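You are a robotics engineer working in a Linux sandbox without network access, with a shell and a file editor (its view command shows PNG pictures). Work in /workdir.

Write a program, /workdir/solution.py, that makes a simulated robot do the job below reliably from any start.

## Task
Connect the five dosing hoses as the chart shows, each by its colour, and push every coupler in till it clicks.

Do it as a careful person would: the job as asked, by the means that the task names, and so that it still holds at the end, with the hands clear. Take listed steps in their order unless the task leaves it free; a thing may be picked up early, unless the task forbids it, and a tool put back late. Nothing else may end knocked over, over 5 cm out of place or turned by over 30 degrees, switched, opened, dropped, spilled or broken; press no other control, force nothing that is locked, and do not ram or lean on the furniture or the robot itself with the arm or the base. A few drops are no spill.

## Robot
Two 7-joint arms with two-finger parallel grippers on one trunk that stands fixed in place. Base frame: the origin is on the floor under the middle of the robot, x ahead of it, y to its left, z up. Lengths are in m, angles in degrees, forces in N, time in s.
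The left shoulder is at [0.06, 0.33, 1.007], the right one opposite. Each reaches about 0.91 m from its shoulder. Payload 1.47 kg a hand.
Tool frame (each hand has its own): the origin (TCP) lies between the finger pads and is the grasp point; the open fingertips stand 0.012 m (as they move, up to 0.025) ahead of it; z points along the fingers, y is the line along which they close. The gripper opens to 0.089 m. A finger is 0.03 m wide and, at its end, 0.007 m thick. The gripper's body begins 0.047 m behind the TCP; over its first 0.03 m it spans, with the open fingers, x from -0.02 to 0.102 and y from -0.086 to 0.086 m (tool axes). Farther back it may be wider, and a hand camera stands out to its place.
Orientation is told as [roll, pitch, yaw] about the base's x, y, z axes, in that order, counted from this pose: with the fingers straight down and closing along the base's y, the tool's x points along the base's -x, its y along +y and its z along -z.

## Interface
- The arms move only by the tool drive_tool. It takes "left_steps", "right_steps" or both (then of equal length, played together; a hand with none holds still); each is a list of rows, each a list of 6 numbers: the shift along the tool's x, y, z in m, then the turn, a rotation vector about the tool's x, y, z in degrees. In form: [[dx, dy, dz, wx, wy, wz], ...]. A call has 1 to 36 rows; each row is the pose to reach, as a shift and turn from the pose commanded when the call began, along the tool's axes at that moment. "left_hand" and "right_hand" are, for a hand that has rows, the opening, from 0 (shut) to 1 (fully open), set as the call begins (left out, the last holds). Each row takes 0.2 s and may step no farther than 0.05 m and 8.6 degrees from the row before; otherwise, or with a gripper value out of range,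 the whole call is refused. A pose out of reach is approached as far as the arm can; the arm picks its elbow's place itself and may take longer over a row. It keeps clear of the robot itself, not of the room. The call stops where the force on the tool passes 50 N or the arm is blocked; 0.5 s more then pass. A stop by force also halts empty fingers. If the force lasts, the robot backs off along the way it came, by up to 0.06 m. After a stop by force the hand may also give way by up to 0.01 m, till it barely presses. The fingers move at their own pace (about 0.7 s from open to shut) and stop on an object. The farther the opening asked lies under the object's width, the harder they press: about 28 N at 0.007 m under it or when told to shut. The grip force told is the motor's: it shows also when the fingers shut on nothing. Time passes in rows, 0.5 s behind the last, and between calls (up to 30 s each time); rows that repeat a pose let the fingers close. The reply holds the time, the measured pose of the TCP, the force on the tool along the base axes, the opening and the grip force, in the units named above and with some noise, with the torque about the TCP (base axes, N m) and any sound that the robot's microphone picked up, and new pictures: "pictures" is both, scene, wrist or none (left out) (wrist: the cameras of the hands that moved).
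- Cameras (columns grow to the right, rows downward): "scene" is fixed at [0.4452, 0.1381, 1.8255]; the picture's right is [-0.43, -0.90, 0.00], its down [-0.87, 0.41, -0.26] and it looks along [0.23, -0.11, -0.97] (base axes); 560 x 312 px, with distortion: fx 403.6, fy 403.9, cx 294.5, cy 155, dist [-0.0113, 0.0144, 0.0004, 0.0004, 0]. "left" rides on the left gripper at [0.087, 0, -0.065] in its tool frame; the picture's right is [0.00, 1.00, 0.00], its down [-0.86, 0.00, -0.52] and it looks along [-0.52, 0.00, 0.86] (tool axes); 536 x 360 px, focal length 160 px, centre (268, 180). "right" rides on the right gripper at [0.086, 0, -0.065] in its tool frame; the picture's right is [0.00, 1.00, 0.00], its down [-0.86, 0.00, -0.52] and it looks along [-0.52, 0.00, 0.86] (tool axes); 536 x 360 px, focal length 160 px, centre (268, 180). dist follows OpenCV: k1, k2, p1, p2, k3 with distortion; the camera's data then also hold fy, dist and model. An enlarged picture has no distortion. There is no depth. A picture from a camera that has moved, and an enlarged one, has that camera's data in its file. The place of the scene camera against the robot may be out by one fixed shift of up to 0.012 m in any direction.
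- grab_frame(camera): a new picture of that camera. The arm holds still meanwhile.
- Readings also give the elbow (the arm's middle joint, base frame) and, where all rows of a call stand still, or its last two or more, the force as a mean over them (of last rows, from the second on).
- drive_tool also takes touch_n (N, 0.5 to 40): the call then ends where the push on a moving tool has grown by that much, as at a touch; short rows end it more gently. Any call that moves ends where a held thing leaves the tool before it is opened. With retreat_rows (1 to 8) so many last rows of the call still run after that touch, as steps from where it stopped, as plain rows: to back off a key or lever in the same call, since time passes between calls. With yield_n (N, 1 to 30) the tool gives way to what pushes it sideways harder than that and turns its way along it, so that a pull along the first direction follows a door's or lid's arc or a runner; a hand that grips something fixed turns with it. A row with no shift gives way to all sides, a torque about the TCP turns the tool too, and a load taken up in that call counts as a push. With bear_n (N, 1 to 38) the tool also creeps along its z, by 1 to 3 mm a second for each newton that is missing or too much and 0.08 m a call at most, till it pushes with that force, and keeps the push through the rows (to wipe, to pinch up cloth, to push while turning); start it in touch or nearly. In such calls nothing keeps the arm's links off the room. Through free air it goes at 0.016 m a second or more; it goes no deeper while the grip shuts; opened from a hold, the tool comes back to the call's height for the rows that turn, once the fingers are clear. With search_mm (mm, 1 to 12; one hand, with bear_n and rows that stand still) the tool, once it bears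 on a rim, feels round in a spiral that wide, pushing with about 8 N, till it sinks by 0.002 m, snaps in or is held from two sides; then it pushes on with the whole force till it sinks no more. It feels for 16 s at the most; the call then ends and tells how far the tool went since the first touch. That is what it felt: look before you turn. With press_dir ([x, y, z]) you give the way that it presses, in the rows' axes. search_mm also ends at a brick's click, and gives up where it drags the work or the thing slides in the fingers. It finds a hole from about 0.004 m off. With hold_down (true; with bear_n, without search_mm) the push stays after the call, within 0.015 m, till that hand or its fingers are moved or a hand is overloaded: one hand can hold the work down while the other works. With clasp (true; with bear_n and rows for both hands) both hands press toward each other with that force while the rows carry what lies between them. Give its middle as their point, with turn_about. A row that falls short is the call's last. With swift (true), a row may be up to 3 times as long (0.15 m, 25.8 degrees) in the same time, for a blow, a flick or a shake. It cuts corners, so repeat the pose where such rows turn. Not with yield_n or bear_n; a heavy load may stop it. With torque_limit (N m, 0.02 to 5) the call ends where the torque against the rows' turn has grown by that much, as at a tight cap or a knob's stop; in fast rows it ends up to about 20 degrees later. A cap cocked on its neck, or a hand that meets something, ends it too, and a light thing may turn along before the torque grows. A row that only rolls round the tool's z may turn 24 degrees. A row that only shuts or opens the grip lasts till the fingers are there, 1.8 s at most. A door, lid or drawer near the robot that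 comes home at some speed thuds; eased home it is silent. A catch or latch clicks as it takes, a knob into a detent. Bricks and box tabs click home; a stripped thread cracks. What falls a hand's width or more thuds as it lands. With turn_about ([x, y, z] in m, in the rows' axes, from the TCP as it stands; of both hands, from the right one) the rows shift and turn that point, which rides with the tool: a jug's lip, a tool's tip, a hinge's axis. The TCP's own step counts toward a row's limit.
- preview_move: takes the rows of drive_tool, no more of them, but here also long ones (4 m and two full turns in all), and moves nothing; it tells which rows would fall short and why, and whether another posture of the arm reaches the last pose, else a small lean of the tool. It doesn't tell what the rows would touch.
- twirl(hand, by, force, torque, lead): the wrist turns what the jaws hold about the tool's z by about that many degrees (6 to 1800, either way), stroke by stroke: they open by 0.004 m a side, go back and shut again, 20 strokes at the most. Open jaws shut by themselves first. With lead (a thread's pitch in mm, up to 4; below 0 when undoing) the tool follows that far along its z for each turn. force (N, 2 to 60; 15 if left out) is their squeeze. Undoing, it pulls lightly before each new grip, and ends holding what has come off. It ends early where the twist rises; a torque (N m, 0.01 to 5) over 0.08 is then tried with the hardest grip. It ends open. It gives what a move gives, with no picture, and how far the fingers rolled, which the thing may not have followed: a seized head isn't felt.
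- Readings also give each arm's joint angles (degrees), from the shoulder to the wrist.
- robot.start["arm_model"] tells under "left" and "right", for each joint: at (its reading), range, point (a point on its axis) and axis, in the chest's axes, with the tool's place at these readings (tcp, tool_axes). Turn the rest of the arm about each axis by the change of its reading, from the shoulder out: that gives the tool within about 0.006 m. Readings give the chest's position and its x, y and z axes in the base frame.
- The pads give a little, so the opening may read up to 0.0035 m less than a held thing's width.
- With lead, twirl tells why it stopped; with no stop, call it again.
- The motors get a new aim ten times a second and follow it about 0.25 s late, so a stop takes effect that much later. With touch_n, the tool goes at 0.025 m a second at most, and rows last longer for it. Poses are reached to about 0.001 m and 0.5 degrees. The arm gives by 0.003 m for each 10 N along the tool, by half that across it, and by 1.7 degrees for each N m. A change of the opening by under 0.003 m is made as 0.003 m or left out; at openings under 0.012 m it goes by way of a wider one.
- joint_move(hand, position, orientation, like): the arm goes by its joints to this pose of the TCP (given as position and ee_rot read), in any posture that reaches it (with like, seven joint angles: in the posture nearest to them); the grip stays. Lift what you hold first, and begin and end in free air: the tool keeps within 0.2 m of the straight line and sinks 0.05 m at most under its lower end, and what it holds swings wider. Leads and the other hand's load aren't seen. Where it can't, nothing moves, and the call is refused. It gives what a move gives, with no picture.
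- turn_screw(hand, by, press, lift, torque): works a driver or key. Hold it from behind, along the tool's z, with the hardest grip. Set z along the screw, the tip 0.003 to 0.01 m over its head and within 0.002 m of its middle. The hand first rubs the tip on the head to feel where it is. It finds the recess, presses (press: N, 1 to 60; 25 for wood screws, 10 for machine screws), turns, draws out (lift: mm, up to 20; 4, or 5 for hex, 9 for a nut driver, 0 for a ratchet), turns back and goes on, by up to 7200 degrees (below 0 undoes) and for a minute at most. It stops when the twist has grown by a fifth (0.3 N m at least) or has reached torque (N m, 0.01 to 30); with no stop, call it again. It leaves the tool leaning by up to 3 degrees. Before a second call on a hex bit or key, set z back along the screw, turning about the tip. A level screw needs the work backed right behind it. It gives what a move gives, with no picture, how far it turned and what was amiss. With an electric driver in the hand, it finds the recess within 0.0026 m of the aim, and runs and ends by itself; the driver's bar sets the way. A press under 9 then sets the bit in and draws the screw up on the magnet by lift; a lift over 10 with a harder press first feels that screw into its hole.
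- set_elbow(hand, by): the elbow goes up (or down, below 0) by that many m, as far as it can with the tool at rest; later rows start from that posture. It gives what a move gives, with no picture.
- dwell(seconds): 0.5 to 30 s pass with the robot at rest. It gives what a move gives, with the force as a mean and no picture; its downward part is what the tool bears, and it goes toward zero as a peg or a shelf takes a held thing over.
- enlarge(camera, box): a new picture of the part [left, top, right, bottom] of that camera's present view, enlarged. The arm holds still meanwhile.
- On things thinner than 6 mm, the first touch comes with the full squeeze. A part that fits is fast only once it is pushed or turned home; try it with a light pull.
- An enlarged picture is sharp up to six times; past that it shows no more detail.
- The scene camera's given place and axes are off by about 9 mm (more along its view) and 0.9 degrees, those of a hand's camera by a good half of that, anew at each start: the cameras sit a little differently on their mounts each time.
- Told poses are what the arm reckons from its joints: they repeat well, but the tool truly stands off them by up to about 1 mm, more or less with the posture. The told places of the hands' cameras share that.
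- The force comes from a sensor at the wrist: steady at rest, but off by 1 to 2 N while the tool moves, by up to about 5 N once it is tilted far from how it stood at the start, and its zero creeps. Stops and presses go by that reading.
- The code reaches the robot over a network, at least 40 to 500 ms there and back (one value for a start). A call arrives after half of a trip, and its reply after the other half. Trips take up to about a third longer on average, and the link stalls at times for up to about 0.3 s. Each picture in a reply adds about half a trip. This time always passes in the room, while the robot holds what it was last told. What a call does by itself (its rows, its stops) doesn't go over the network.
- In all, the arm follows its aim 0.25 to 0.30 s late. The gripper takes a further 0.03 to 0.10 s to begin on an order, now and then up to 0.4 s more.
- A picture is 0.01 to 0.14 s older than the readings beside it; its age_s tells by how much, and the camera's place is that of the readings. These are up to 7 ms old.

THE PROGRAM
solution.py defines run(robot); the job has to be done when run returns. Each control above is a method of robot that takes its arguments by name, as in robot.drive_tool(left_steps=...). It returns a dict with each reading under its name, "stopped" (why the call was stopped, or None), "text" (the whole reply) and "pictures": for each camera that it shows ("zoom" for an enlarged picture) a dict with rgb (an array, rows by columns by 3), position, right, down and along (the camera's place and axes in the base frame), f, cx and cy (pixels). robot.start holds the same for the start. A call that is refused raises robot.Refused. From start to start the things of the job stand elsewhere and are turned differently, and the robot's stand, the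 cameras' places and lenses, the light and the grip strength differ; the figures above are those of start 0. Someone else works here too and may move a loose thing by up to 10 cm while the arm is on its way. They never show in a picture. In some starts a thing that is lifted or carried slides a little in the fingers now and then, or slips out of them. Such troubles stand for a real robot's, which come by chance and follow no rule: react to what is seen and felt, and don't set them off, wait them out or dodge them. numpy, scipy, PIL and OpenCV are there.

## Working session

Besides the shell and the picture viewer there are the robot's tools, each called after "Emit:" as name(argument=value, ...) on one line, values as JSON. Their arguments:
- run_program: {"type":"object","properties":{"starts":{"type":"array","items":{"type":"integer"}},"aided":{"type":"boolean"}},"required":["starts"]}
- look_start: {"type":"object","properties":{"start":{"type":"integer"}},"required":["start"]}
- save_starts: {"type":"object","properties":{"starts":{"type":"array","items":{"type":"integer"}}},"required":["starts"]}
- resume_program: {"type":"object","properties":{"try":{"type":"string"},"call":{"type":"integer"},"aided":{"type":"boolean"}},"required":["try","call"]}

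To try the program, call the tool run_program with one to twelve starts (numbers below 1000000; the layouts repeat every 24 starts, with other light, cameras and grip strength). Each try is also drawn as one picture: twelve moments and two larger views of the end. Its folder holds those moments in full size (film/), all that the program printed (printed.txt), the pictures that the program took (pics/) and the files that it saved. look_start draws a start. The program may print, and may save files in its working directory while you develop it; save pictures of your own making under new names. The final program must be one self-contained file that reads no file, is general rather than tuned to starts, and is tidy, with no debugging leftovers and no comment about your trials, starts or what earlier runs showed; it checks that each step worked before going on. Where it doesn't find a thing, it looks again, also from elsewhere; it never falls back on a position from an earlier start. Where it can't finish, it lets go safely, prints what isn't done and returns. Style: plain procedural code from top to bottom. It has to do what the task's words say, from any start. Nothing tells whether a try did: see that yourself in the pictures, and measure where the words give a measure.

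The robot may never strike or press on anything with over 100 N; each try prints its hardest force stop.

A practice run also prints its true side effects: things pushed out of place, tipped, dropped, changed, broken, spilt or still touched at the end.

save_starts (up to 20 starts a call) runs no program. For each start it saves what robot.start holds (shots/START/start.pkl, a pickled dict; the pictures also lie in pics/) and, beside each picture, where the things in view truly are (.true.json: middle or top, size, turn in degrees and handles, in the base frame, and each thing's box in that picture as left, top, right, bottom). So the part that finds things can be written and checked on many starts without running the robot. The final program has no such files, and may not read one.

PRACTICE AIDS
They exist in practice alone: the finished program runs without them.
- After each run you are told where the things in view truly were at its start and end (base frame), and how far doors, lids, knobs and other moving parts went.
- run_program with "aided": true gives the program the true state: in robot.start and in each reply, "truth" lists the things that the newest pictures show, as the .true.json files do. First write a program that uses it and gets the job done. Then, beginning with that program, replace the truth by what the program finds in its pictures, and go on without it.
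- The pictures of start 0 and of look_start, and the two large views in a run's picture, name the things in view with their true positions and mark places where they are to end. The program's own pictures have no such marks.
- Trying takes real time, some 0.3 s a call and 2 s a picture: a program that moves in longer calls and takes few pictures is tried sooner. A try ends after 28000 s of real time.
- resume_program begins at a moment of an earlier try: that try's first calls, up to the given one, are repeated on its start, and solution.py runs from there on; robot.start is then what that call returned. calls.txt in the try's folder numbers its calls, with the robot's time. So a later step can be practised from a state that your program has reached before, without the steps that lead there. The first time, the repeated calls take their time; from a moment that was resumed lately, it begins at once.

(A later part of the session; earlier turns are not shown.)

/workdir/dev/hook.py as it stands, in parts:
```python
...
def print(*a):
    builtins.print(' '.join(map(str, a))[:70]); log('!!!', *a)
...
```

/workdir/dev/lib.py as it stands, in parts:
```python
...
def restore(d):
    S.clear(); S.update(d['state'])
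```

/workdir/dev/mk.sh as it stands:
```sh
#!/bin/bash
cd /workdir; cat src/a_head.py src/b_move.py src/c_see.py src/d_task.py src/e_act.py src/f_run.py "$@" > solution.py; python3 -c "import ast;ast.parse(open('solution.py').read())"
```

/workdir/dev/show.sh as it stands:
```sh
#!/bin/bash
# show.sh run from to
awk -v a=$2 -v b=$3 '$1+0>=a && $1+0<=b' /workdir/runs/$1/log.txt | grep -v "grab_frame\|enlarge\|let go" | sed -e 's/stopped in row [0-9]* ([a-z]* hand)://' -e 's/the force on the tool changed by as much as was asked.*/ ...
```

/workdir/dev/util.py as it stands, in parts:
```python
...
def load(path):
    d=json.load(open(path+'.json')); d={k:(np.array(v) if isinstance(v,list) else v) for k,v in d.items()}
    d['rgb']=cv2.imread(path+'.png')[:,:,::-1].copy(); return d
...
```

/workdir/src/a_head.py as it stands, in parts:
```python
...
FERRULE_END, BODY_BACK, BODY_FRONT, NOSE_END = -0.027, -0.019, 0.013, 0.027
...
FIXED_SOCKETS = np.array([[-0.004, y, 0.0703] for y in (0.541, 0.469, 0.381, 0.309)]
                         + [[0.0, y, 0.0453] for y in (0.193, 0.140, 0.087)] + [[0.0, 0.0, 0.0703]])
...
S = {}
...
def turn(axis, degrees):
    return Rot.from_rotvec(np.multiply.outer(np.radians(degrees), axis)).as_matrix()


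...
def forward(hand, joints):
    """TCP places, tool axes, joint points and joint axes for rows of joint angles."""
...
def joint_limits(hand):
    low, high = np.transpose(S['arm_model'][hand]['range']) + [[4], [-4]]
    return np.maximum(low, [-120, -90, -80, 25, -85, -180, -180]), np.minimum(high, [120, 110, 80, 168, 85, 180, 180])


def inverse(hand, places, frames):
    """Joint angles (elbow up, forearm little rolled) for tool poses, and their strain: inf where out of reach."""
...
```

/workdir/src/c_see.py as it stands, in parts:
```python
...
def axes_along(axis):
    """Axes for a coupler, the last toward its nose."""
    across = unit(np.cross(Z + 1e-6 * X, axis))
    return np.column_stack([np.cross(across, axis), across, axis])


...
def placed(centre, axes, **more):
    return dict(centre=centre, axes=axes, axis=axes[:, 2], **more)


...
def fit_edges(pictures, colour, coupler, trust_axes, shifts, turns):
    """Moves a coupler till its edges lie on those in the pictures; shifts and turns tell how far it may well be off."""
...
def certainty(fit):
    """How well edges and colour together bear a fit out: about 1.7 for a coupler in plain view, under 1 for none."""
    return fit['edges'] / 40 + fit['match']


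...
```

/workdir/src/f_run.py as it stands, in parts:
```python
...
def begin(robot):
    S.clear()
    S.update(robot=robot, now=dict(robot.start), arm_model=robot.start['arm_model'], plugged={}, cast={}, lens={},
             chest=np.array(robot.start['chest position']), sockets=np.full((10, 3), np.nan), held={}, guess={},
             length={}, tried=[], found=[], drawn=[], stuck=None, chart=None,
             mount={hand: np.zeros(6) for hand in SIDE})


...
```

```bash
cd /workdir && dev/show.sh 036_start2 800 850; dev/show.sh 036_start2 500 560
```

```text
 800.4 #544 drive r [0.6732, -0.1647, 0.8522] [ 26 47 -8 125 9 -65 4] F [0.5, -0.8, 0.9] gap 0.0299 
 801.8 #545 joint r [0.5412, -0.5257, 0.8407] [-21 16 -1 150 0 -31 0] dq 1 F [-0.5, -0.4, 0.0] gap 0.0299 
 804.3 #548 joint r [0.5603, -0.4066, 0.8699] [ -8 4 0 148 3 -7 -2] dq 3 F [0.1, -0.4, 0.2] gap 0.0299 
 806.6 seated 9 True
 806.6 seated 9 True
 806.6 seated 8 True
 806.6 seated 8 True
 806.6 seated 8 True
 806.6 seated 7 False
 806.6 #551 joint r [0.5397, -0.3866, 0.8149] [ -6 18 0 156 0 -39 0] dq 0 F [-0.4, -0.5, 0.4] gap 0.0299 
 808.5 #554 joint r [0.5598, -0.2675, 0.8451] [ 5 8 3 148 4 -12 -3] dq 3 F [0.2, -1.1, 0.2] gap 0.0299 
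 810.1 seated 7 True
 810.1 seated 7 True
 810.1 seated 6 True
 810.1 seated 6 True
 810.1 seated 6 True
 810.1 seated 5 False
 810.1 #557 joint r [0.5353, -0.2172, 0.8397] [ 13 13 1 156 0 -33 0] dq 0 F [0.1, -0.9, 0.9] gap 0.0299 
 811.8 #560 joint r [0.5563, -0.097, 0.8703] [ 27 10 -1 139 4 -4 -4] dq 4 F [-0.1, -0.5, 0.9] gap 0.0299 
 813.4 seated 5 True
 813.4 seated 5 True
 813.4 seated 4 False
 813.4 #563 joint r [0.5369, -0.1453, 0.8407] [ 21 15 0 151 -1 -31 0] dq 0 F [0.2, -0.8, 1.0] gap 0.0299 
 815.1 #566 joint r [0.5567, -0.0251, 0.8707] [ 33 15 -2 132 2 -2 -2] dq 2 F [0.6, -0.5, 0.9] gap 0.0299 
 816.8 seated 4 True
 816.8 seated 4 True
 816.8 seated 3 True
 816.8 seated 3 True
 816.8 seated 3 True
 816.8 seated 2 False
 816.8 #569 joint r [0.3811, -0.5195, 1.0594] [-31 -33 1 136 0 62 0] dq 0 F [-0.2, -0.4, 0.3] gap 0.0299 
 820.0 #570 joint l [0.4585, 0.266, 0.9502] [ 9 -30 1 160 0 18 0] dq 0 F [0.4, 0.1, 1.3] gap 0.0304 
 821.7 #571 joint l [0.5357, 0.0154, 0.8405] [ 33 22 0 139 -1 -26 0] dq 0 F [0.8, 0.3, 2.0] gap 0.0304 
 824.3 #574 joint l [0.5557, 0.1355, 0.8712] [ 20 8 1 143 -2 -6 2] dq 2 F [0.3, -0.2, 1.6] gap 0.0304 
 825.9 seated 2 True
 825.9 seated 2 True
 825.9 seated 1 False
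 825.9 #577 joint l [0.5973, 0.1502, 0.9271] [ 17 7 1 140 -4 -12 3] dq 4 F [1.0, 0.7, 2.0] gap 0.0304 
 827.2 #580 joint l [0.617, 0.2695, 0.9557] [ 8 1 -2 134 -1 10 1] dq 2 F [0.5, 0.3, 1.1] gap 0.0304 
 829.5 seated 1 False
 829.5 #583 joint l [0.6168, 0.1414, 0.9959] [ 14 5 4 116 0 33 0] dq 4 F [0.5, 0.4, 1.4] gap 0.0304 
 831.8 #586 joint l [0.6587, 0.279, 1.0563] [ 7 7 -2 101 0 50 0] dq 2 F [0.6, 0.5, 1.5] gap 0.0304 
 834.0 seated 0 False
 834.0 #589 joint l [0.5374, 0.276, 0.9296] [ 6 -8 0 158 -2 -16 1] dq 1 F [9.2, -0.6, 3.5] gap 0.0299 
 836.5 #592 joint l [0.5626, 0.3671, 0.9544] [ -3 -9 -1 146 2 7 -1] dq 4 F [23.7, -39.5, -6.6] gap 0.0296 
 838.0 seated 0 False
 838.0 #595 joint l [0.5542, 0.2683, 0.9966] [ 6 -12 1 134 1 32 0] dq 0 F [0.5, 0.3, 1.5] gap 0.0307 
 840.9 #598 joint l [0.6142, 0.4092, 1.0564] [ -2 -1 -7 111 0 48 0] dq 6 F [0.6, 0.5, 1.1] gap 0.0307 
 842.4 #601 joint l [0.3815, 0.5192, 1.06] [-31 -33 0 136 0 62 0] dq 0 F [0.9, 0.5, 1.1] gap 0.0307 
 845.0 !!! All five hoses are connected.
 500.5 #355 drive l {'touch_n': 20} [0.6024, 0.2386, 0.7965] [ 10 28 1 109 -4 44 -73] F [0.5, 0.5, 0.8] gap 0.0185 
 502.7 held [-0.0104 0.0007 0.0195] lean 2.6 moved [-1.4 0.7 1.3] short 0.0082 edges 26 match 0.79 err [-0.9 0.8 -1.5] tilt 90/90
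 502.7 #357 joint l [0.6214, 0.1945, 0.88] [ 12 13 1 130 -8 5 -47] dq 0 F [0.7, 0.2, 1.3] gap 0.0185 
 505.1 #358 joint l [0.6399, 0.1503, 0.9626] [ 12 14 3 137 -8 -33 -24] dq 2 F [0.0, -0.3, 1.5] gap 0.0185 
 506.7 #359 drive l [0.7136, 0.1506, 0.9549] [ 20 48 3 112 17 -74 -18] F [-0.3, -0.4, 1.5] gap 0.0179 
 508.8 socket 1 [0.783 0.2103 0.896 ] [-0.2 0.2 -0.1]
 508.8 held [-0.0111 0.0007 0.0183] lean 1.0 moved [-0.7 0. -1.2] short 0.0090 edges 35 match 0.76 err [ 0.4 -0.7 -1.3] tilt 11/11
 508.8 #362 drive l [0.7591, 0.2125, 0.9465] [ 10 49 4 108 8 -66 -5] F [0.0, -0.6, 1.6] gap 0.0179 
 511.3 #363 drive l [0.7593, 0.2135, 0.9433] [ 10 50 3 107 8 -66 -5] F [-0.4, -0.4, 1.9] gap 0.0179 
 512.4 #364 drive l {'touch_n': 2.5} [0.7667, 0.2127, 0.9317] [ 10 52 3 104 7 -66 -5] F [-1.4, -0.4, 3.6] gap 0.0179 
 515.0 nose [ 1.7 -0.1 -2.7] tilt 0.2
 515.0 #365 drive l {'touch_n': 7} [0.7659, 0.2126, 0.9299] [ 10 53 3 104 7 -67 -5] F [-2.8, -0.2, 2.2] gap 0.0179 TOUCH
 516.6 push 7 False [ 1. -0.2 -4.4] [0.08, 0.35, 0.06]
 516.6 #366 drive l {'bear_n': 10, 'search_mm': 5} [0.7675, 0.2128, 0.9228] [ 10 56 3 102 7 -69 -5] F [0.5, -0.9, 2.3] gap 0.0177 SANK ['the left tool went since the first touch: [0.0016, -0
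 525.1 hole [ 3.9 -0.1 -10.9]
 525.1 #367 drive l {'touch_n': 25} [0.7683, 0.2127, 0.9201] [ 10 59 3 99 7 -72 -4] F [-3.2, -0.5, 3.5] gap 0.0164 TOUCH
 529.2 push 25 False [ 6.5 -0.4 -12.6] [0.03, 0.19, 0.08]
 529.2 #368 drive l {'left_hand': 0.25} [0.7682, 0.2127, 0.9201] [ 10 59 3 99 7 -72 -4] F [0.2, -0.5, 2.2] gap 0.0221 
 530.9 #369 drive l [0.7693, 0.2125, 0.9222] [ 10 58 3 99 7 -72 -4] F [0.0, -0.5, 2.0] gap 0.0221 
 531.9 #370 drive l {'left_hand': 0.0} [0.7693, 0.2124, 0.9223] [ 10 58 3 99 7 -72 -4] F [0.1, -0.7, 2.3] gap 0.0161 
 533.0 #371 drive l {'touch_n': 32} [0.7699, 0.2121, 0.916] [ 10 62 2 95 7 -75 -4] F [-2.8, -0.6, 4.0] gap 0.0161 TOUCH
 538.6 push 32 True [ 10. -0.9 -15.5] [0.08, 0.28, 0.07]
 538.6 #372 drive l {'left_hand': 0.25} [0.7699, 0.2122, 0.916] [ 10 62 2 96 7 -75 -4] F [0.0, -0.5, 2.2] gap 0.0216 
 540.2 #373 drive l [0.771, 0.2122, 0.9203] [ 10 62 2 96 7 -74 -4] F [0.3, -0.7, 1.9] gap 0.0216 
 541.2 #374 drive l {'left_hand': 0.0} [0.771, 0.2121, 0.9204] [ 10 62 2 96 7 -74 -4] F [0.3, -0.8, 2.0] gap 0.0161 
 542.5 #375 drive l {'touch_n': 25} [0.7711, 0.2119, 0.9197] [ 11 64 2 93 7 -76 -4] F [-2.6, -0.4, 3.8] gap 0.0161 TOUCH
 546.3 push 25 False [ 12.6 -1.1 -10.9] [0.07, 0.27, 0.08]
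 546.3 #376 drive l {'touch_n': 4.0} [0.7713, 0.2119, 0.9198] [ 11 63 2 94 7 -76 -4] F [-0.1, -0.8, 1.9] gap 0.0161 TOUCH
 548.0 holds 1.9 True
 548.0 #377 drive l {'left_hand': 0.34} [0.7717, 0.2121, 0.9199] [ 11 63 2 93 7 -76 -4] F [-0.1, -0.6, 2.2] gap 0.0296 
 549.2 #378 drive l [0.7324, 0.2157, 0.9183] [ 11 60 3 104 7 -82 -4] F [0.1, -0.5, 2.2] gap 0.0296 
 550.5 === END blue [0, 1, 2, 8, 9] [[0.601, 0.249, 0.748], [0.65, -0.147, 0.76]]
 550.5 #379 joint l [0.5559, 0.368, 0.9888] [ -4 -14 1 154 8 -10 -5] dq 3 F [0.4, 0.3, 1.4] gap 0.0296 
 552.9 #380 joint l [0.3794, 0.5198, 1.0603] [-31 -33 0 136 0 62 0] dq 0 F [0.6, 0.4, 0.7] gap 0.0296 
 555.3 #381 joint r [0.4792, -0.2164, 0.8596] [ 15 -7 0 156 0 4 0] dq 0 F [0.5, -0.4, 0.7] gap 0.0299 
 557.2 #384 joint r [0.5401, -0.0769, 0.9202] [ 21 4 7 128 -2 26 1] dq 6 F [0.0, -0.5, 0.5] gap 0.0299 
 558.8 spots blue 1 [[0.623, -0.097, 0.752]]
 558.8 measure blue [ 0.6231 -0.0991 0.7501] [ 0.04 -1. -0.02] edges 31 match 0.87 err [ 0.1 -2.1 2.1] tilt 89/89
 558.8 leans left {3: 0.7, 10: 0.17, 16: 0.36, 22: 0.57, 28: 0.78}
 558.8 leans right {3: 0.65, 10: 0.06, 16: 0.26, 22: 0.46, 28: 0.67}
 558.8 grip left [ 0.623 -0.099 0.75 ] cost 0.93 depth 0.006 lean 10 z [ 0.09 -0.15 -0.98]
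 558.8 grip right [ 0.623 -0.099 0.75 ] cost 0.83 depth 0.006 lean 10 z [ 0.09 -0.15 -0.98]
 558.8 #387 drive r {'right_hand': 0.26} [0.5401, -0.077, 0.9203] [ 21 4 7 128 -2 25 1] F [0.0, -0.7, 0.6] gap 0.0229 
```

View /workdir/runs/036_start2/film.png

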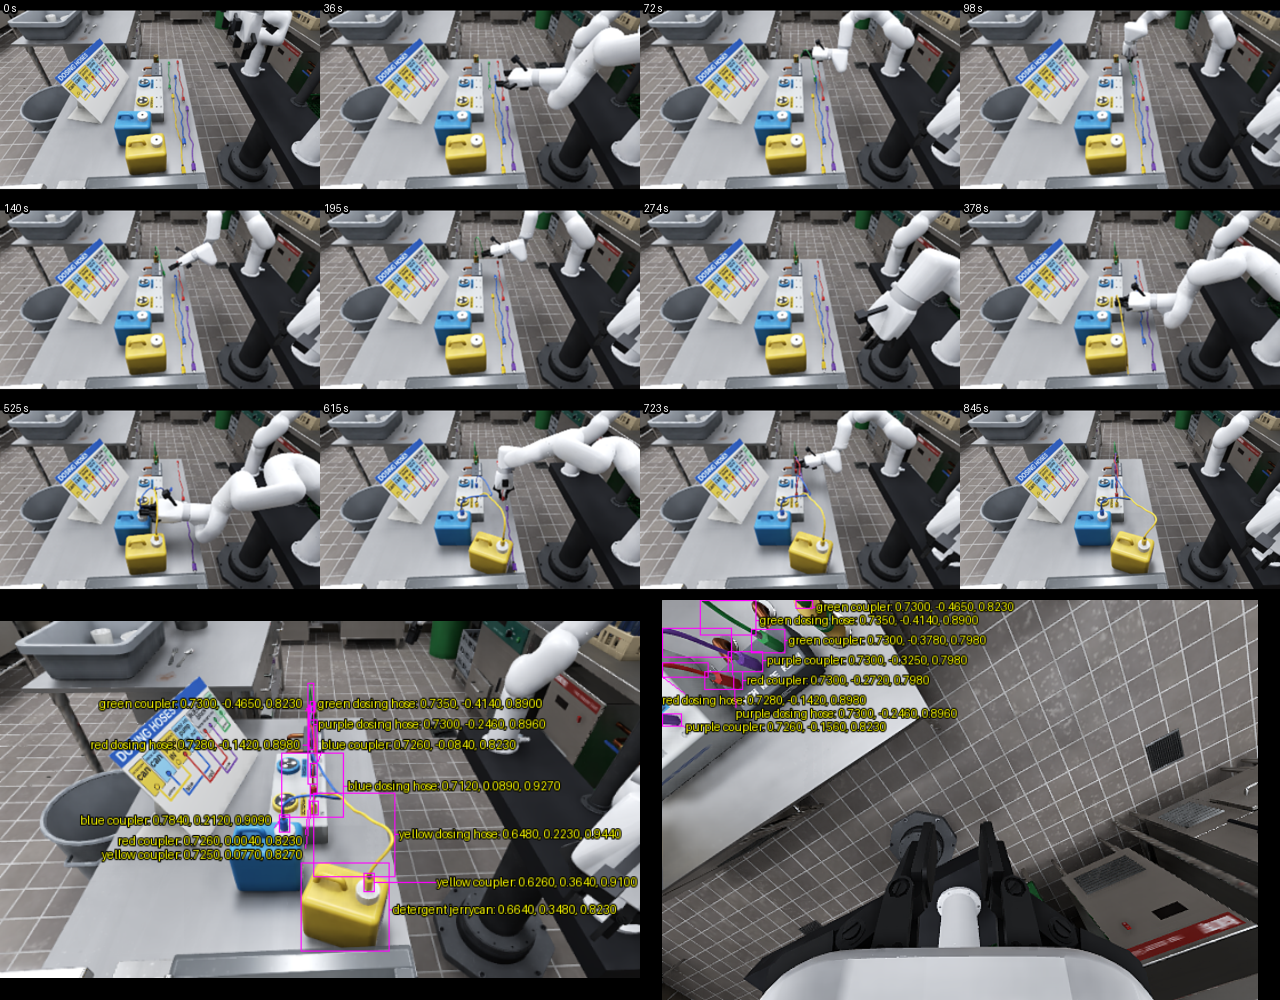

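```bash
cd /workdir && cat > dev/t75.py <<'E'
import pickle,glob,numpy as np,sys,os
for f in sorted(glob.glob('/workdir/runs/0[123]*/data.pkl')):
    run=f.split('/')[-2]
    if run<'017': continue
    try: D=pickle.load(open(f,'rb'))
    except Exception as e: continue
    last={}
    for d in D:
        for t in d.get('truth') or []:
            if 'jerry' in t['name']:
                c=np.array(t['centre']); n=t['name'][:5]
                if n in last and np.linalg.norm(c-last[n][1])>0.004:
                    print(run,n,'t %.0f-%.0f'%(last[n][0],d['clock']),'moved',np.round(1000*(c-last[n][1]))[:2],'plugged',sorted(last[n][2]),'->',sorted(d['state']['plugged']), d.get('colour'), round(t.get('turn',t.get('yaw',0))-last[n][3]) )
                last[n]=(d['clock'],c,d['state']['plugged'],t.get('turn',t.get('yaw',0)))
E
python3 dev/t75.py; ls runs | cut -c1-3 | uniq -c | tr '\n' ' '
```

```text
036_start2 deter t 503-605 moved [-97.   8.] plugged [0, 2, 8, 9] -> [0, 1, 2, 4, 8, 9] red -28
036_start2 deter t 834-838 moved [-5. -3.] plugged [0, 1, 2, 3, 4, 5, 6, 7, 8, 9] -> [0, 1, 2, 3, 4, 5, 6, 7, 8, 9] purple 3
      1 003       1 004       1 005       1 006       1 007       4 008       4 009       3 010       2 011       2 012       4 013       1 014       6 015       6 016      12 017       1 018       1 019      12 020       3 021      12 022      12 023      12 024       1 025       1 026       1 027       1 028       1 029       1 030       1 031       6 032       1 033       1 034       8 035       6 036 
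```

```bash
cd /workdir && sed -i "s/if run<'017': continue/if run>='017': continue/; s#runs/0\[123\]\*#runs/0*#" dev/t75.py && python3 dev/t75.py; ls runs/036_start2 runs/036_start2/film; ls runs/036_start2/pics | wc -l; cat dev/res.py; sed -n 355,385p runs/036_start2/calls.txt | cut -c1-200
```

```text
runs/036_start2:
calls.txt
data.pkl
film
film.png
fits0.png
fits1.png
fits2.png
log.txt
pics
printed.txt
solution.py

runs/036_start2/film:
00_0s.png
01_36s.png
02_72s.png
03_98s.png
04_140s.png
05_195s.png
06_274s.png
07_378s.png
08_525s.png
09_615s.png
10_723s.png
11_845s.png
390
# usage: res.py run clock 'python body' -> solution.py that restores the state of that run and runs the body
import sys,pickle,subprocess,re
run,clock,body=sys.argv[1],float(sys.argv[2]),sys.argv[3]
D=pickle.load(open(f'/workdir/runs/{run}/data.pkl','rb'))
st=[d for d in D if d['clock']>=clock][0]['state']
n=int(re.search(r'start(\d+)',run).group(1))
L=open(f'/workdir/runs/{run}/log.txt').read()
length=eval(re.search(r"survey .*?\} (\{'yellow.*?\})",L).group(1).replace('np.float64',''))
guess={}
CH={'yellow': [0, 2], 'blue': [1, 4], 'red': [3, 6], 'purple': [5, 7], 'green': [8, 9]}
for m in list(re.finditer(r'^ *(\S+) === END (\w+) \[.*?\] (\[\[.*\]\])',L,re.M))[::-1]:
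    if float(m.group(1))>=clock-0.2 or CH[m.group(2)][0] not in guess: guess.update(zip(CH[m.group(2)],eval(m.group(3))))
code=f'''

def _run(robot):
    robot.start.setdefault('arm_model', pickle.load(open('/workdir/shots/{n%24}/start.pkl', 'rb'))['arm_model'])
    begin(robot)
    S.update(foot=np.array({st['foot'].tolist()}), sockets=np.array({st['sockets'].tolist()}), plugged={st['plugged']}, chart={CH}, length={length},
             mount={{h: np.array(v) for h, v in { {h:v.tolist() for h,v in st['mount'].items()} }.items()}}, guess={{k: np.array(v) for k, v in {guess}.items()}})
    S['arm_model'] = pickle.load(open('/workdir/shots/{n%24}/start.pkl', 'rb'))['arm_model']
    S['chest'] = np.array(pickle.load(open('/workdir/shots/{n%24}/start.pkl', 'rb'))['chest position'])
    for h in SIDE: wide_picture(h)
'''+''.join('    '+l+'\n' for l in body.split('\n'))+'''    for h in SIDE: park(h)
    print(S['plugged'])
'''
open('/workdir/dev/res_body.py','w').write(code)
subprocess.run(['/workdir/dev/mk.sh','dev/hook.py','dev/res_body.py'])
355 502.8 s enlarge
356 505.1 s joint_move
357 506.7 s joint_move
358 508.8 s drive_tool
359 508.8 s enlarge
360 508.9 s enlarge
361 511.3 s drive_tool
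362 512.4 s drive_tool
363 515.0 s drive_tool
364 516.6 s drive_tool
365 525.1 s drive_tool
366 529.2 s drive_tool
367 530.9 s drive_tool
368 531.9 s drive_tool
369 533.0 s drive_tool
370 538.6 s drive_tool
371 540.2 s drive_tool
372 541.2 s drive_tool
373 542.5 s drive_tool
374 546.3 s drive_tool
375 548.0 s drive_tool
376 549.2 s drive_tool
377 550.5 s drive_tool
378 552.9 s joint_move
379 555.3 s joint_move
380 557.2 s joint_move
381 557.3 s grab_frame
382 557.4 s enlarge
383 558.8 s joint_move
384 558.9 s grab_frame
385 559.0 s enlargeTraceback (most recent call last):
  File "/workdir/dev/t75.py", line 14, in <module>
    last[n]=(d['clock'],c,d['state']['plugged'],t.get('turn',t.get('yaw',0)))
             ~^^^^^^^^^
KeyError: 'clock'
```

```bash
cd /workdir && sed -i "s/    for d in D:/    for d in [d for d in D if 'clock' in d and 'state' in d]:/" dev/t75.py && python3 dev/t75.py; python3 - <<'E'
import cv2,numpy as np,glob,os
os.chdir('/workdir/runs/036_start2')
print([f for f in sorted(os.listdir('pics')) if f[:3] in ('355','359','360','381','382','384')])
a=cv2.imread('film/08_525s.png'); b=cv2.imread('film/09_615s.png'); print(a.shape)
cv2.imwrite('/workdir/dev/o.png',np.hstack([a,b]))
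E
```

```text
['360_zoom.json', '360_zoom.png', '384_left.json', '384_left.png']
(400, 640, 3)
```

View /workdir/dev/o.png

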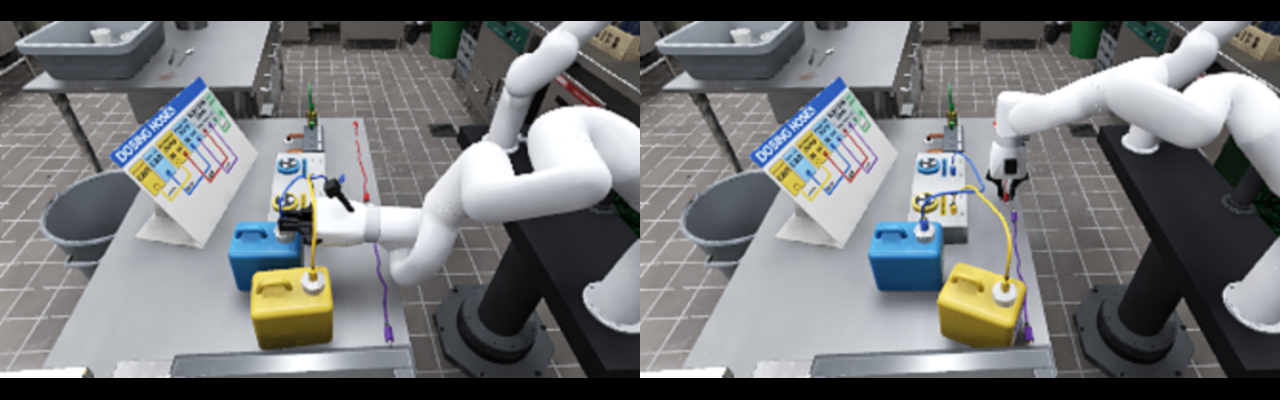

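```bash
cd /workdir && python3 dev/res.py 036_start2 555 "def cans(tag):
    r = robot.grab_frame(camera='scene'); cv2.imwrite('s_%s.png' % tag, r['pictures']['scene']['rgb'][:, :, ::-1])
    log('CANS', tag, [(t['name'][:6], np.round(t['centre'], 3).tolist()) for t in S['truth'] if 'jerry' in t['name'] or t['name'] == 'yellow coupler'])
cans('a')
place, frame = tool_pose('left')
glide('left', place - 0.04 * frame[:, 2] + 0.005 * Z, stride=0.02)
cans('b')
_hop = hop
def hop2(*a, **k):
    r = _hop(*a, **k); cans('h%d' % S['robot'].n); return r
globals()['hop'] = hop2
park('left')
cans('c')" && sed -i 's/    _hop = hop$/    _hop = globals()["hop"]/' solution.py && tail -22 solution.py | cut -c1-150
```

```text
    robot.start.setdefault('arm_model', pickle.load(open('/workdir/shots/2/start.pkl', 'rb'))['arm_model'])
    begin(robot)
    S.update(foot=np.array([0.7293006525874487, -0.4659510610989667, 0.740079817235404]), sockets=np.array([[0.7241274500433085, 0.3385675594330393, 0
             mount={h: np.array(v) for h, v in {'left': [0.0012883749287784612, 0.0004743862957124361, -0.004775718607292831, -0.002465897295110862, -
    S['arm_model'] = pickle.load(open('/workdir/shots/2/start.pkl', 'rb'))['arm_model']
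    S['chest'] = np.array(pickle.load(open('/workdir/shots/2/start.pkl', 'rb'))['chest position'])
    for h in SIDE: wide_picture(h)
    def cans(tag):
        r = robot.grab_frame(camera='scene'); cv2.imwrite('s_%s.png' % tag, r['pictures']['scene']['rgb'][:, :, ::-1])
        log('CANS', tag, [(t['name'][:6], np.round(t['centre'], 3).tolist()) for t in S['truth'] if 'jerry' in t['name'] or t['name'] == 'yellow coupl
    cans('a')
    place, frame = tool_pose('left')
    glide('left', place - 0.04 * frame[:, 2] + 0.005 * Z, stride=0.02)
    cans('b')
    _hop = globals()["hop"]
    def hop2(*a, **k):
        r = _hop(*a, **k); cans('h%d' % S['robot'].n); return r
    globals()['hop'] = hop2
    park('left')
    cans('c')
    for h in SIDE: park(h)
    print(S['plugged'])
```

Emit:
resume_program(try="036_start2", call=376, aided=true)

```text
start 2: the program ran to its end; ended at 555 s after 11 calls; force stops 0; side effects: none; picture: runs/037_start2/film.png
truly, at the start (base frame, m): blue dosing hose middle [0.602, -0.014, 0.744]; blue coupler middle [0.602, 0.249, 0.748], turned -30.0 degrees; blue coupler middle [0.601, -0.277, 0.748], turned -27.0 degrees; green dosing hose middle [0.641, -0.312, 0.744]; green coupler middle [0.647, -0.165, 0.748], turned -30.0 degrees; green coupler middle [0.634, -0.46, 0.748], turned -15.0 degrees; red dosing hose middle [0.57, -0.26, 0.744]; red coupler middle [0.572, -0.047, 0.748], turned 3.0 degrees; red coupler middle [0.567, -0.473, 0.748], turned -1.0 degrees; yellow dosing hose middle [0.626, 0.156, 0.744]; yellow coupler middle [0.62, 0.389, 0.748], turned 14.0 degrees; yellow coupler middle [0.632, -0.077, 0.748], turned 31.0 degrees; purple dosing hose middle [0.568, 0.204, 0.744]; purple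 coupler middle [0.577, 0.376, 0.748], turned -19.0 degrees; purple coupler middle [0.56, 0.031, 0.748], turned -19.0 degrees
truly, at the end (base frame, m): blue dosing hose middle [0.672, 0.096, 0.873]; blue coupler middle [0.784, 0.211, 0.909], turned -22.0 degrees; blue coupler middle [0.623, -0.099, 0.748], turned 92.0 degrees; green dosing hose middle [0.735, -0.414, 0.89]; green coupler middle [0.73, -0.378, 0.798], turned 24.0 degrees; green coupler middle [0.73, -0.465, 0.823], turned 173.0 degrees; red dosing hose middle [0.57, -0.26, 0.744]; red coupler middle [0.572, -0.047, 0.748], turned 3.0 degrees; red coupler middle [0.567, -0.473, 0.748], turned -1.0 degrees; yellow dosing hose middle [0.673, 0.219, 0.956]; yellow coupler middle [0.641, 0.362, 0.91], turned -173.0 degrees; yellow coupler middle [0.726, 0.077, 0.824], turned -5.0 degrees; purple dosing hose middle [0.568, 0.204, 0.744]; purple coupler middle [0.574, 0.377, 0.748], turned 18.0 degrees; purple coupler middle [0.56, 0.031, 0.748], turned 10.0 degrees; detergent jerrycan middle [0.681, 0.348, 0.823], turned -110.0 degrees
truly, parts that move: cutlery polisher stop button slides from 0 (shut) to 4 (open) mm: -0 at the start, -0 to -0 on the way, -0 at the end
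{9: 'green', 8: 'green', 2: 'yellow', 0: 'yellow', 1: 'blue'}
```

```bash
cd /workdir && dev/show.sh 037_start2 0 2000; python3 - <<'E'
import cv2,numpy as np,glob,os
os.chdir('/workdir/runs/037_start2')
fs=sorted(glob.glob('s_*.png'),key=os.path.getmtime); print(fs)
ims=[cv2.resize(cv2.imread(f)[0:312,0:400],None,fx=1.5,fy=1.5,interpolation=cv2.INTER_CUBIC) for f in fs]
ims+= [ims[0]*0]*(-len(ims)%3)
cv2.imwrite('/workdir/dev/o.png',np.vstack([np.hstack(ims[i:i+3]) for i in range(0,len(ims),3)]))
E
```

```text
 547.2 CANS a [('yellow', [0.725, 0.339, 0.909]), ('yellow', [0.726, 0.076, 0.823]), ('rinse ', [0.826, 0.21, 0.823])]
 547.2 #4 drive l [0.7308, 0.215, 0.9208] [ 11 59 2 105 8 -82 -4] F [0.1, -0.7, 2.1] gap 0.0299 
 548.8 CANS b [('yellow', [0.725, 0.339, 0.909]), ('yellow', [0.726, 0.076, 0.823]), ('rinse ', [0.826, 0.21, 0.823])]
 548.8 #6 joint l [0.5559, 0.3677, 0.9906] [ -4 -14 2 154 8 -10 -6] dq 4 F [0.4, 0.0, 1.5] gap 0.0299 
 551.9 CANS h6 [('yellow', [0.641, 0.362, 0.91]), ('yellow', [0.726, 0.077, 0.824]), ('deterg', [0.681, 0.348, 0.823])]
 551.9 #8 joint l [0.3802, 0.5203, 1.0603] [-30 -33 0 136 0 62 0] dq 0 F [0.8, 0.4, 0.8] gap 0.0299 
 554.3 CANS h8 [('yellow', [0.641, 0.362, 0.91]), ('yellow', [0.726, 0.077, 0.824]), ('deterg', [0.681, 0.348, 0.823])]
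 554.3 CANS h9 [('yellow', [0.641, 0.362, 0.91]), ('yellow', [0.726, 0.077, 0.824]), ('deterg', [0.681, 0.348, 0.823])]
 554.3 CANS c [('yellow', [0.641, 0.362, 0.91]), ('yellow', [0.726, 0.077, 0.824]), ('deterg', [0.681, 0.348, 0.823])]
 554.3 !!! {9: 'green', 8: 'green', 2: 'yellow', 0: 'yellow', 1: 'blue'}
['s_a.png', 's_b.png', 's_h6.png', 's_h8.png', 's_h9.png', 's_c.png']
```

View /workdir/runs/037_start2/film.png

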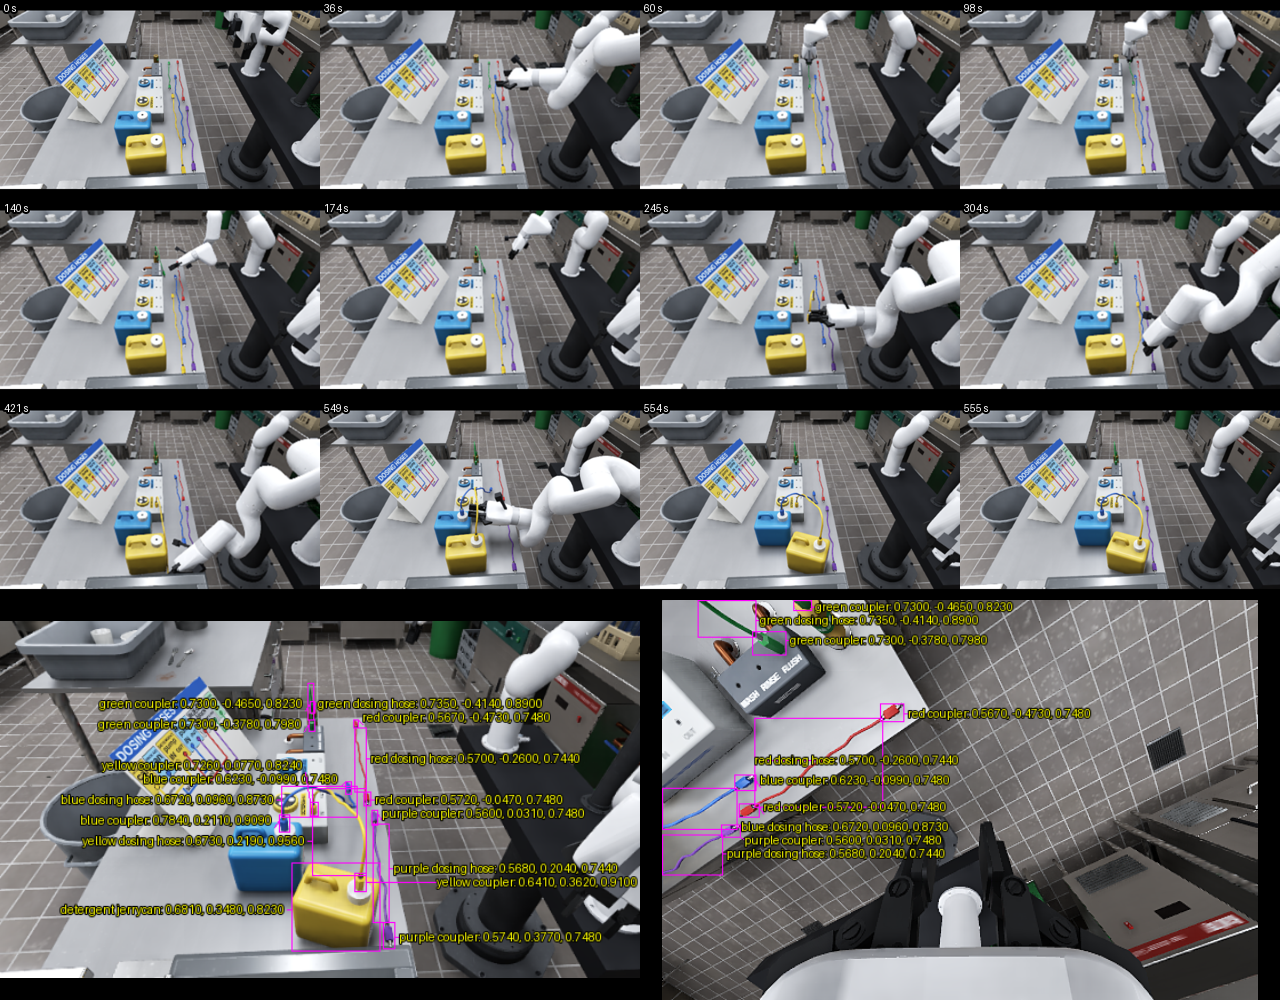

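```bash
cd /workdir && cat > dev/t76.py <<'E'
exec(open('/workdir/dev/lib.py').read())
CH={'yellow': [0, 2], 'blue': [1, 4], 'red': [3, 6], 'purple': [5, 7], 'green': [8, 9]}
for run in sys.argv[1:]:
    raw=pickle.load(open(f'/workdir/runs/{run}/data.pkl','rb'))
    def un(v):
        if isinstance(v,dict): return {k:(cv2.imdecode(x,1) if k=='rgb' else un(x)) for k,x in v.items()}
        if isinstance(v,list): return [un(x) for x in v]
        return v
    out=[]
    for d in raw:
        if d['kind']!='look' or len(d['state']['plugged'])<10: continue
        d=un(d); restore(d); S['tried']=[]
        i=int(np.linalg.norm(S['sockets']-d['guess'],axis=1).argmin()); colour=S['plugged'][i]
        seat=S['sockets'][i]+BODY_FRONT*Z
        f=fit_edges(d['close'],colour,placed(seat+0.001*Z,axes_along(-Z)),np.eye(3),[0.0008,0.0008,0.002],[1]*3)
        out.append('%d:%+.1f(%.2f)'%(i,1000*(f['centre'][2]-seat[2]),certainty(f)))
    print(run,' '.join(out),flush=True)
E
(python3 dev/t76.py $(ls runs | grep '^024') > /tmp/a.txt &  python3 dev/t76.py $(ls runs | grep '^023\|^036') > /tmp/b.txt; wait); cat /tmp/a.txt /tmp/b.txt
```

```text
024_start67 9:-0.5(1.63) 6:-0.3(1.79) 5:-0.3(1.64) 4:-0.7(1.67) 2:-1.0(1.47) 1:-0.7(1.63) 0:-1.0(1.49) 0:-0.6(1.44)
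024_start75 9:+0.8(1.68) 7:+1.0(1.72) 6:+1.1(1.60) 5:+0.8(1.48) 3:-1.5(1.67) 1:-1.0(1.69)
024_start76 9:-1.3(1.73) 7:-0.0(1.82) 5:+0.1(1.62) 3:-0.9(1.63) 1:-0.4(1.73) 0:-0.5(1.49)
024_start78 9:-0.3(1.56) 8:-0.4(1.59) 5:-0.3(1.66) 3:-1.2(1.60) 1:-0.6(1.58) 0:-0.3(1.49)
024_start79 9:+0.5(1.56) 7:-0.5(1.62) 5:-0.3(1.67) 3:-0.9(1.71) 1:-0.2(1.67) 0:-0.1(1.52)
024_start80 9:-0.5(1.69) 6:+0.2(1.65) 5:-2.1(1.42) 2:-0.7(1.66) 1:-0.8(1.71) 0:-0.4(1.54) 0:-0.3(1.37)
024_start81 9:-0.4(1.71) 6:-0.6(1.85) 5:-1.1(1.61) 4:+0.3(1.55) 3:-0.2(1.59) 2:+0.2(1.62) 1:+0.2(1.66) 0:+0.5(1.45)
024_start82 9:+0.9(1.73) 6:+0.8(1.84) 3:-1.7(1.63) 1:-0.9(1.75)
024_start86 9:+0.1(1.69) 6:+0.2(1.77) 5:-0.1(1.55) 3:-0.2(1.73) 1:-0.4(1.69) 0:-0.4(1.52)
024_start87 9:+0.3(1.64) 8:-0.1(1.66) 6:+0.1(1.75) 5:+0.1(1.59) 2:-0.9(1.76) 1:-0.3(1.56) 0:-0.8(1.44) 0:-0.7(1.32)
024_start90 9:+0.5(1.70) 8:+0.1(1.64) 5:-0.4(1.60) 4:-1.1(1.78) 3:-1.8(1.70) 2:-0.3(1.60) 1:-0.6(1.71)
024_start92 9:-0.4(1.35) 7:-0.2(1.85) 5:-0.1(1.57) 3:-1.3(1.69) 2:-0.9(1.70) 1:-0.8(1.70) 0:-0.9(1.54)
023_start48 9:-0.3(1.67) 6:+0.2(1.69) 5:+0.5(1.54) 4:+0.0(1.56) 2:-0.5(1.66) 1:-0.6(1.63)
023_start49 9:-0.3(1.66) 6:+0.1(1.76) 5:+0.1(1.64) 4:-0.3(1.61) 2:-1.1(1.72) 1:-1.1(1.64) 0:-1.3(1.51)
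023_start50 9:-0.3(1.66) 7:+0.1(1.74) 5:+0.5(1.55) 3:-2.2(1.63) 2:-2.3(1.72) 1:-1.7(1.62) 0:-1.8(1.51) 0:-2.1(1.40)
023_start53 9:-0.7(1.67) 6:-0.5(1.79) 4:-0.4(1.60) 3:-0.7(1.70) 2:-0.7(1.72) 1:-0.7(1.59)
023_start59 9:-0.6(1.67) 6:-0.2(1.61) 3:-1.9(1.70) 1:-1.3(1.68)
023_start60 9:+0.2(1.72) 7:+0.6(1.62) 6:+0.8(1.62) 5:+0.3(1.61) 3:-1.5(1.68) 1:-0.5(1.75)
023_start61 9:-0.3(1.31) 7:-1.0(1.41) 5:-0.4(1.56) 5:-0.8(1.40) 4:-0.5(1.49) 2:+0.5(1.64) 1:+0.2(1.69) 0:+0.3(1.40) 0:+0.3(1.36)
023_start64 9:-0.5(1.55) 8:-0.8(1.61) 5:-1.0(1.62) 3:+1.4(1.67) 2:+0.3(1.76) 1:+0.1(1.69)
023_start65 9:-3.1(1.42) 6:-1.2(1.60) 5:-1.8(1.39) 2:+0.2(1.71) 1:-0.1(1.64) 0:-0.3(1.43) 0:+0.4(1.35)
023_start67 
023_start69 9:+0.4(1.68) 6:+0.4(1.68) 5:+0.8(1.53) 3:-0.2(1.63) 1:-1.9(1.74) 0:-1.2(1.58) 0:-0.7(1.42)
023_start70 9:-0.5(1.71) 7:-0.1(1.76) 4:+0.6(1.47) 2:-0.4(1.66) 1:-0.4(1.58) 0:-0.7(1.58) 0:-0.3(1.42)
036_start0 9:-0.3(1.68) 6:-0.6(1.74) 5:-0.5(1.61) 4:-0.2(1.59) 2:-0.3(1.70) 1:-0.6(1.66) 0:-0.5(1.45)
036_start11 9:-0.6(1.78) 6:-0.7(1.70) 4:-0.6(1.60) 3:-1.1(1.70) 1:-1.2(1.73) 0:-1.1(1.51) 0:-0.7(1.37)
036_start2 9:+0.7(1.71) 7:+1.4(1.71) 5:+0.8(1.55) 4:+0.6(1.68) 2:-0.0(1.73) 1:-0.4(1.35) 1:-0.3(1.45) 0:-0.6(0.17) 0:+3.4(0.27)
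036_start5 9:-0.1(1.56) 7:-0.0(1.68) 5:+0.2(1.24) 3:+0.2(1.63) 2:-0.5(1.65) 1:-0.2(1.65) 0:-0.3(1.59) 0:-0.2(1.45)
036_start6 9:-0.5(1.65) 7:+0.0(1.52) 5:-0.6(1.55) 3:-0.6(1.62) 1:-0.7(1.66) 0:+0.1(1.40)
036_start7 9:+0.9(1.64) 8:+0.1(1.67) 5:-0.4(1.61) 2:-0.9(1.71) 1:-1.1(1.63) 0:-1.0(1.51)
```

```bash
cd /workdir && cat > dev/t77.py <<'E'
exec(open('/workdir/dev/lib.py').read())
st=pickle.load(open('/workdir/shots/2/start.pkl','rb'))
class R:
    start=st; Refused=type('Refused',(Exception,),{})
begin(R)
print(joint_limits('left'))
S['foot']=np.array([0.7293,-0.4661,0.74]); S['sockets'][2:]=S['foot']+FIXED_SOCKETS
for q in ([11,60,3,104,7,-82,-4],[-6,35,6,134,-1,-69,-3]):
    pl,fr=forward('left',np.array(q,float))[:2]; pl,fr=pl[0],fr[0]
    print(pl,fr[:,2])
    for x in (0.66,0.63,0.61):
        for p in (0,-10,-20):
            f=fr@turn(Y,p); place=np.array([x,pl[1],pl[2]+0.015])
            j,s=inverse('left',place,f); print(x,p,j[0].round(),s, f[:,2].round(2))
E
python3 dev/t77.py; grep -h "survey" runs/02[234]*/log.txt | awk '{print $8,$9,$10,$11,$12,$13}' | sort | head -40
```

```text
(array([-120.,  -90.,  -80.,   25.,  -85.,  -91., -171.]), array([120., 110.,  80., 168.,  85., 174., 171.]))
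[0.7306 0.2088 0.9085] [ 0.9872 -0.0889  0.1321]
0.66 0 [ 15.  52.   0. 121.  10. -91.  -1.] [1.0163] [ 0.99 -0.09  0.13]
0.66 -10 [ 16.  43.   0. 129.  11. -79.  -1.] [0.0691] [ 0.99 -0.09 -0.04]
0.66 -20 [ 17.  34.  -0. 133.  12. -65.  -2.] [0.0219] [ 0.97 -0.09 -0.21]
0.63 0 [ 38.  54. -24. 129.  20. -91.  18.] [1.2185] [ 0.99 -0.09  0.13]
0.63 -10 [ 17.  41.   1. 134.  12. -83.  -1.] [0.2576] [ 0.99 -0.09 -0.04]
0.63 -20 [ 18.  32.  -0. 139.  13. -69.  -1.] [0.0262] [ 0.97 -0.09 -0.21]
0.61 0 [ 48.  56. -32. 133.  24. -91.  26.] [1.38] [ 0.99 -0.09  0.13]
0.61 -10 [ 18.  40.   1. 138.  13. -86.  -0.] [0.4593] [ 0.99 -0.09 -0.04]
0.61 -20 [ 19.  30.  -0. 143.  14. -71.  -1.] [0.0299] [ 0.97 -0.09 -0.21]
[0.669  0.3325 0.9296] [ 0.9854 -0.0079 -0.1698]
0.66 0 [ -1.  31.   0. 137.  -1. -68.   1.] [0.0003] [ 0.99 -0.01 -0.17]
0.66 -10 [ -1.  23.   0. 139.  -2. -52.   1.] [0.0004] [ 0.94 -0.01 -0.34]
0.66 -20 [ -1.  15.   0. 139.  -2. -34.   1.] [0.0009] [ 0.87 -0.01 -0.5 ]
0.63 0 [ -1.  29.   0. 143.  -1. -72.   0.] [0.0003] [ 0.99 -0.01 -0.17]
0.63 -10 [ -1.  19.   0. 145.  -2. -55.   1.] [0.0004] [ 0.94 -0.01 -0.34]
0.63 -20 [ -1.  11.   0. 145.  -2. -37.   1.] [0.001] [ 0.87 -0.01 -0.5 ]
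0.61 0 [ -1.  27.   0. 147.  -1. -74.   0.] [0.0003] [ 0.99 -0.01 -0.17]
0.61 -10 [ -1.  17.   0. 149.  -2. -57.   1.] [0.0005] [ 0.94 -0.01 -0.34]
0.61 -20 [ -1.   9.   0. 149.  -2. -38.   1.] [0.001] [ 0.87 -0.01 -0.5 ]
0.2929 0.8968 0.7125 0.1629 0.8968] {'left':
0.2937 0.8958 0.7146 0.1701 0.8958] {'left':
0.2938 0.8963 0.7128 0.1643 0.8963] {'left':
0.2944 0.8963 0.7144 0.1707 0.8963] {'left':
0.301 0.8963 0.7088 0.1534 0.8963] {'left':
0.3015 0.8956 0.7084 0.1535 0.8956] {'left':
0.3391 0.8971 0.7826 0.2116 0.8971] {'left':
0.3402 0.8958 0.7331 0.2158 0.8958] {'left':
0.3477 0.8967 0.7402 0.2246 0.8967] {'left':
0.3481 0.8959 0.7403 0.225 0.8959] {'left':
0.3528 0.8964 0.7154 0.2136 0.8964] {'left':
0.3535 0.8962 0.7151 0.2145 0.8962] {'left':
0.355 0.8963 0.7657 0.1948 0.8963] {'left':
0.3898 0.8976 0.7362 0.2489 0.8976] {'left':
0.3907 0.8958 0.7417 0.2518 0.8958] {'left':
0.3921 0.8961 0.7017 0.2463 0.8961] {'left':
0.3923 0.8964 0.7362 0.2514 0.8964] {'left':
0.3966 0.8964 0.7072 0.257 0.8964] {'left':
0.3972 0.8964 0.7017 0.2411 0.8964] {'left':
0.3986 0.8965 0.7014 0.2428 0.8965] {'left':
0.4016 0.8975 0.7058 0.2616 0.8975] {'left':
0.4021 0.8959 0.7272 0.2561 0.8959] {'left':
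0.4027 0.8963 0.7136 0.2604 0.8963] {'left':
0.4042 0.8968 0.7585 0.2671 0.8968] {'left':
0.4047 0.8948 0.7258 0.2751 0.8948] {'left':
0.4429 0.8962 0.7023 0.3192 0.8962] {'left':
0.443 0.8965 0.7024 0.286 0.8965] {'left':
0.4506 0.8963 0.6914 0.3212 0.8963] {'left':
0.4518 0.8964 0.6918 0.3221 0.8964] {'left':
0.4885 0.8965 0.7381 0.3604 0.8965] {'left':
0.4965 0.8961 0.7488 0.362 0.8961] {'left':
0.4984 0.8959 0.7498 0.3632 0.8959] {'left':
0.5046 0.8961 0.7341 0.3642 0.8961] {'left':
0.5054 0.8962 0.7331 0.3655 0.8962] {'left':
[0.7242 0.4436 0.897 0.702 0.287 0.897
[0.7749 0.2952 0.896 0.7183 0.1598 0.896
```

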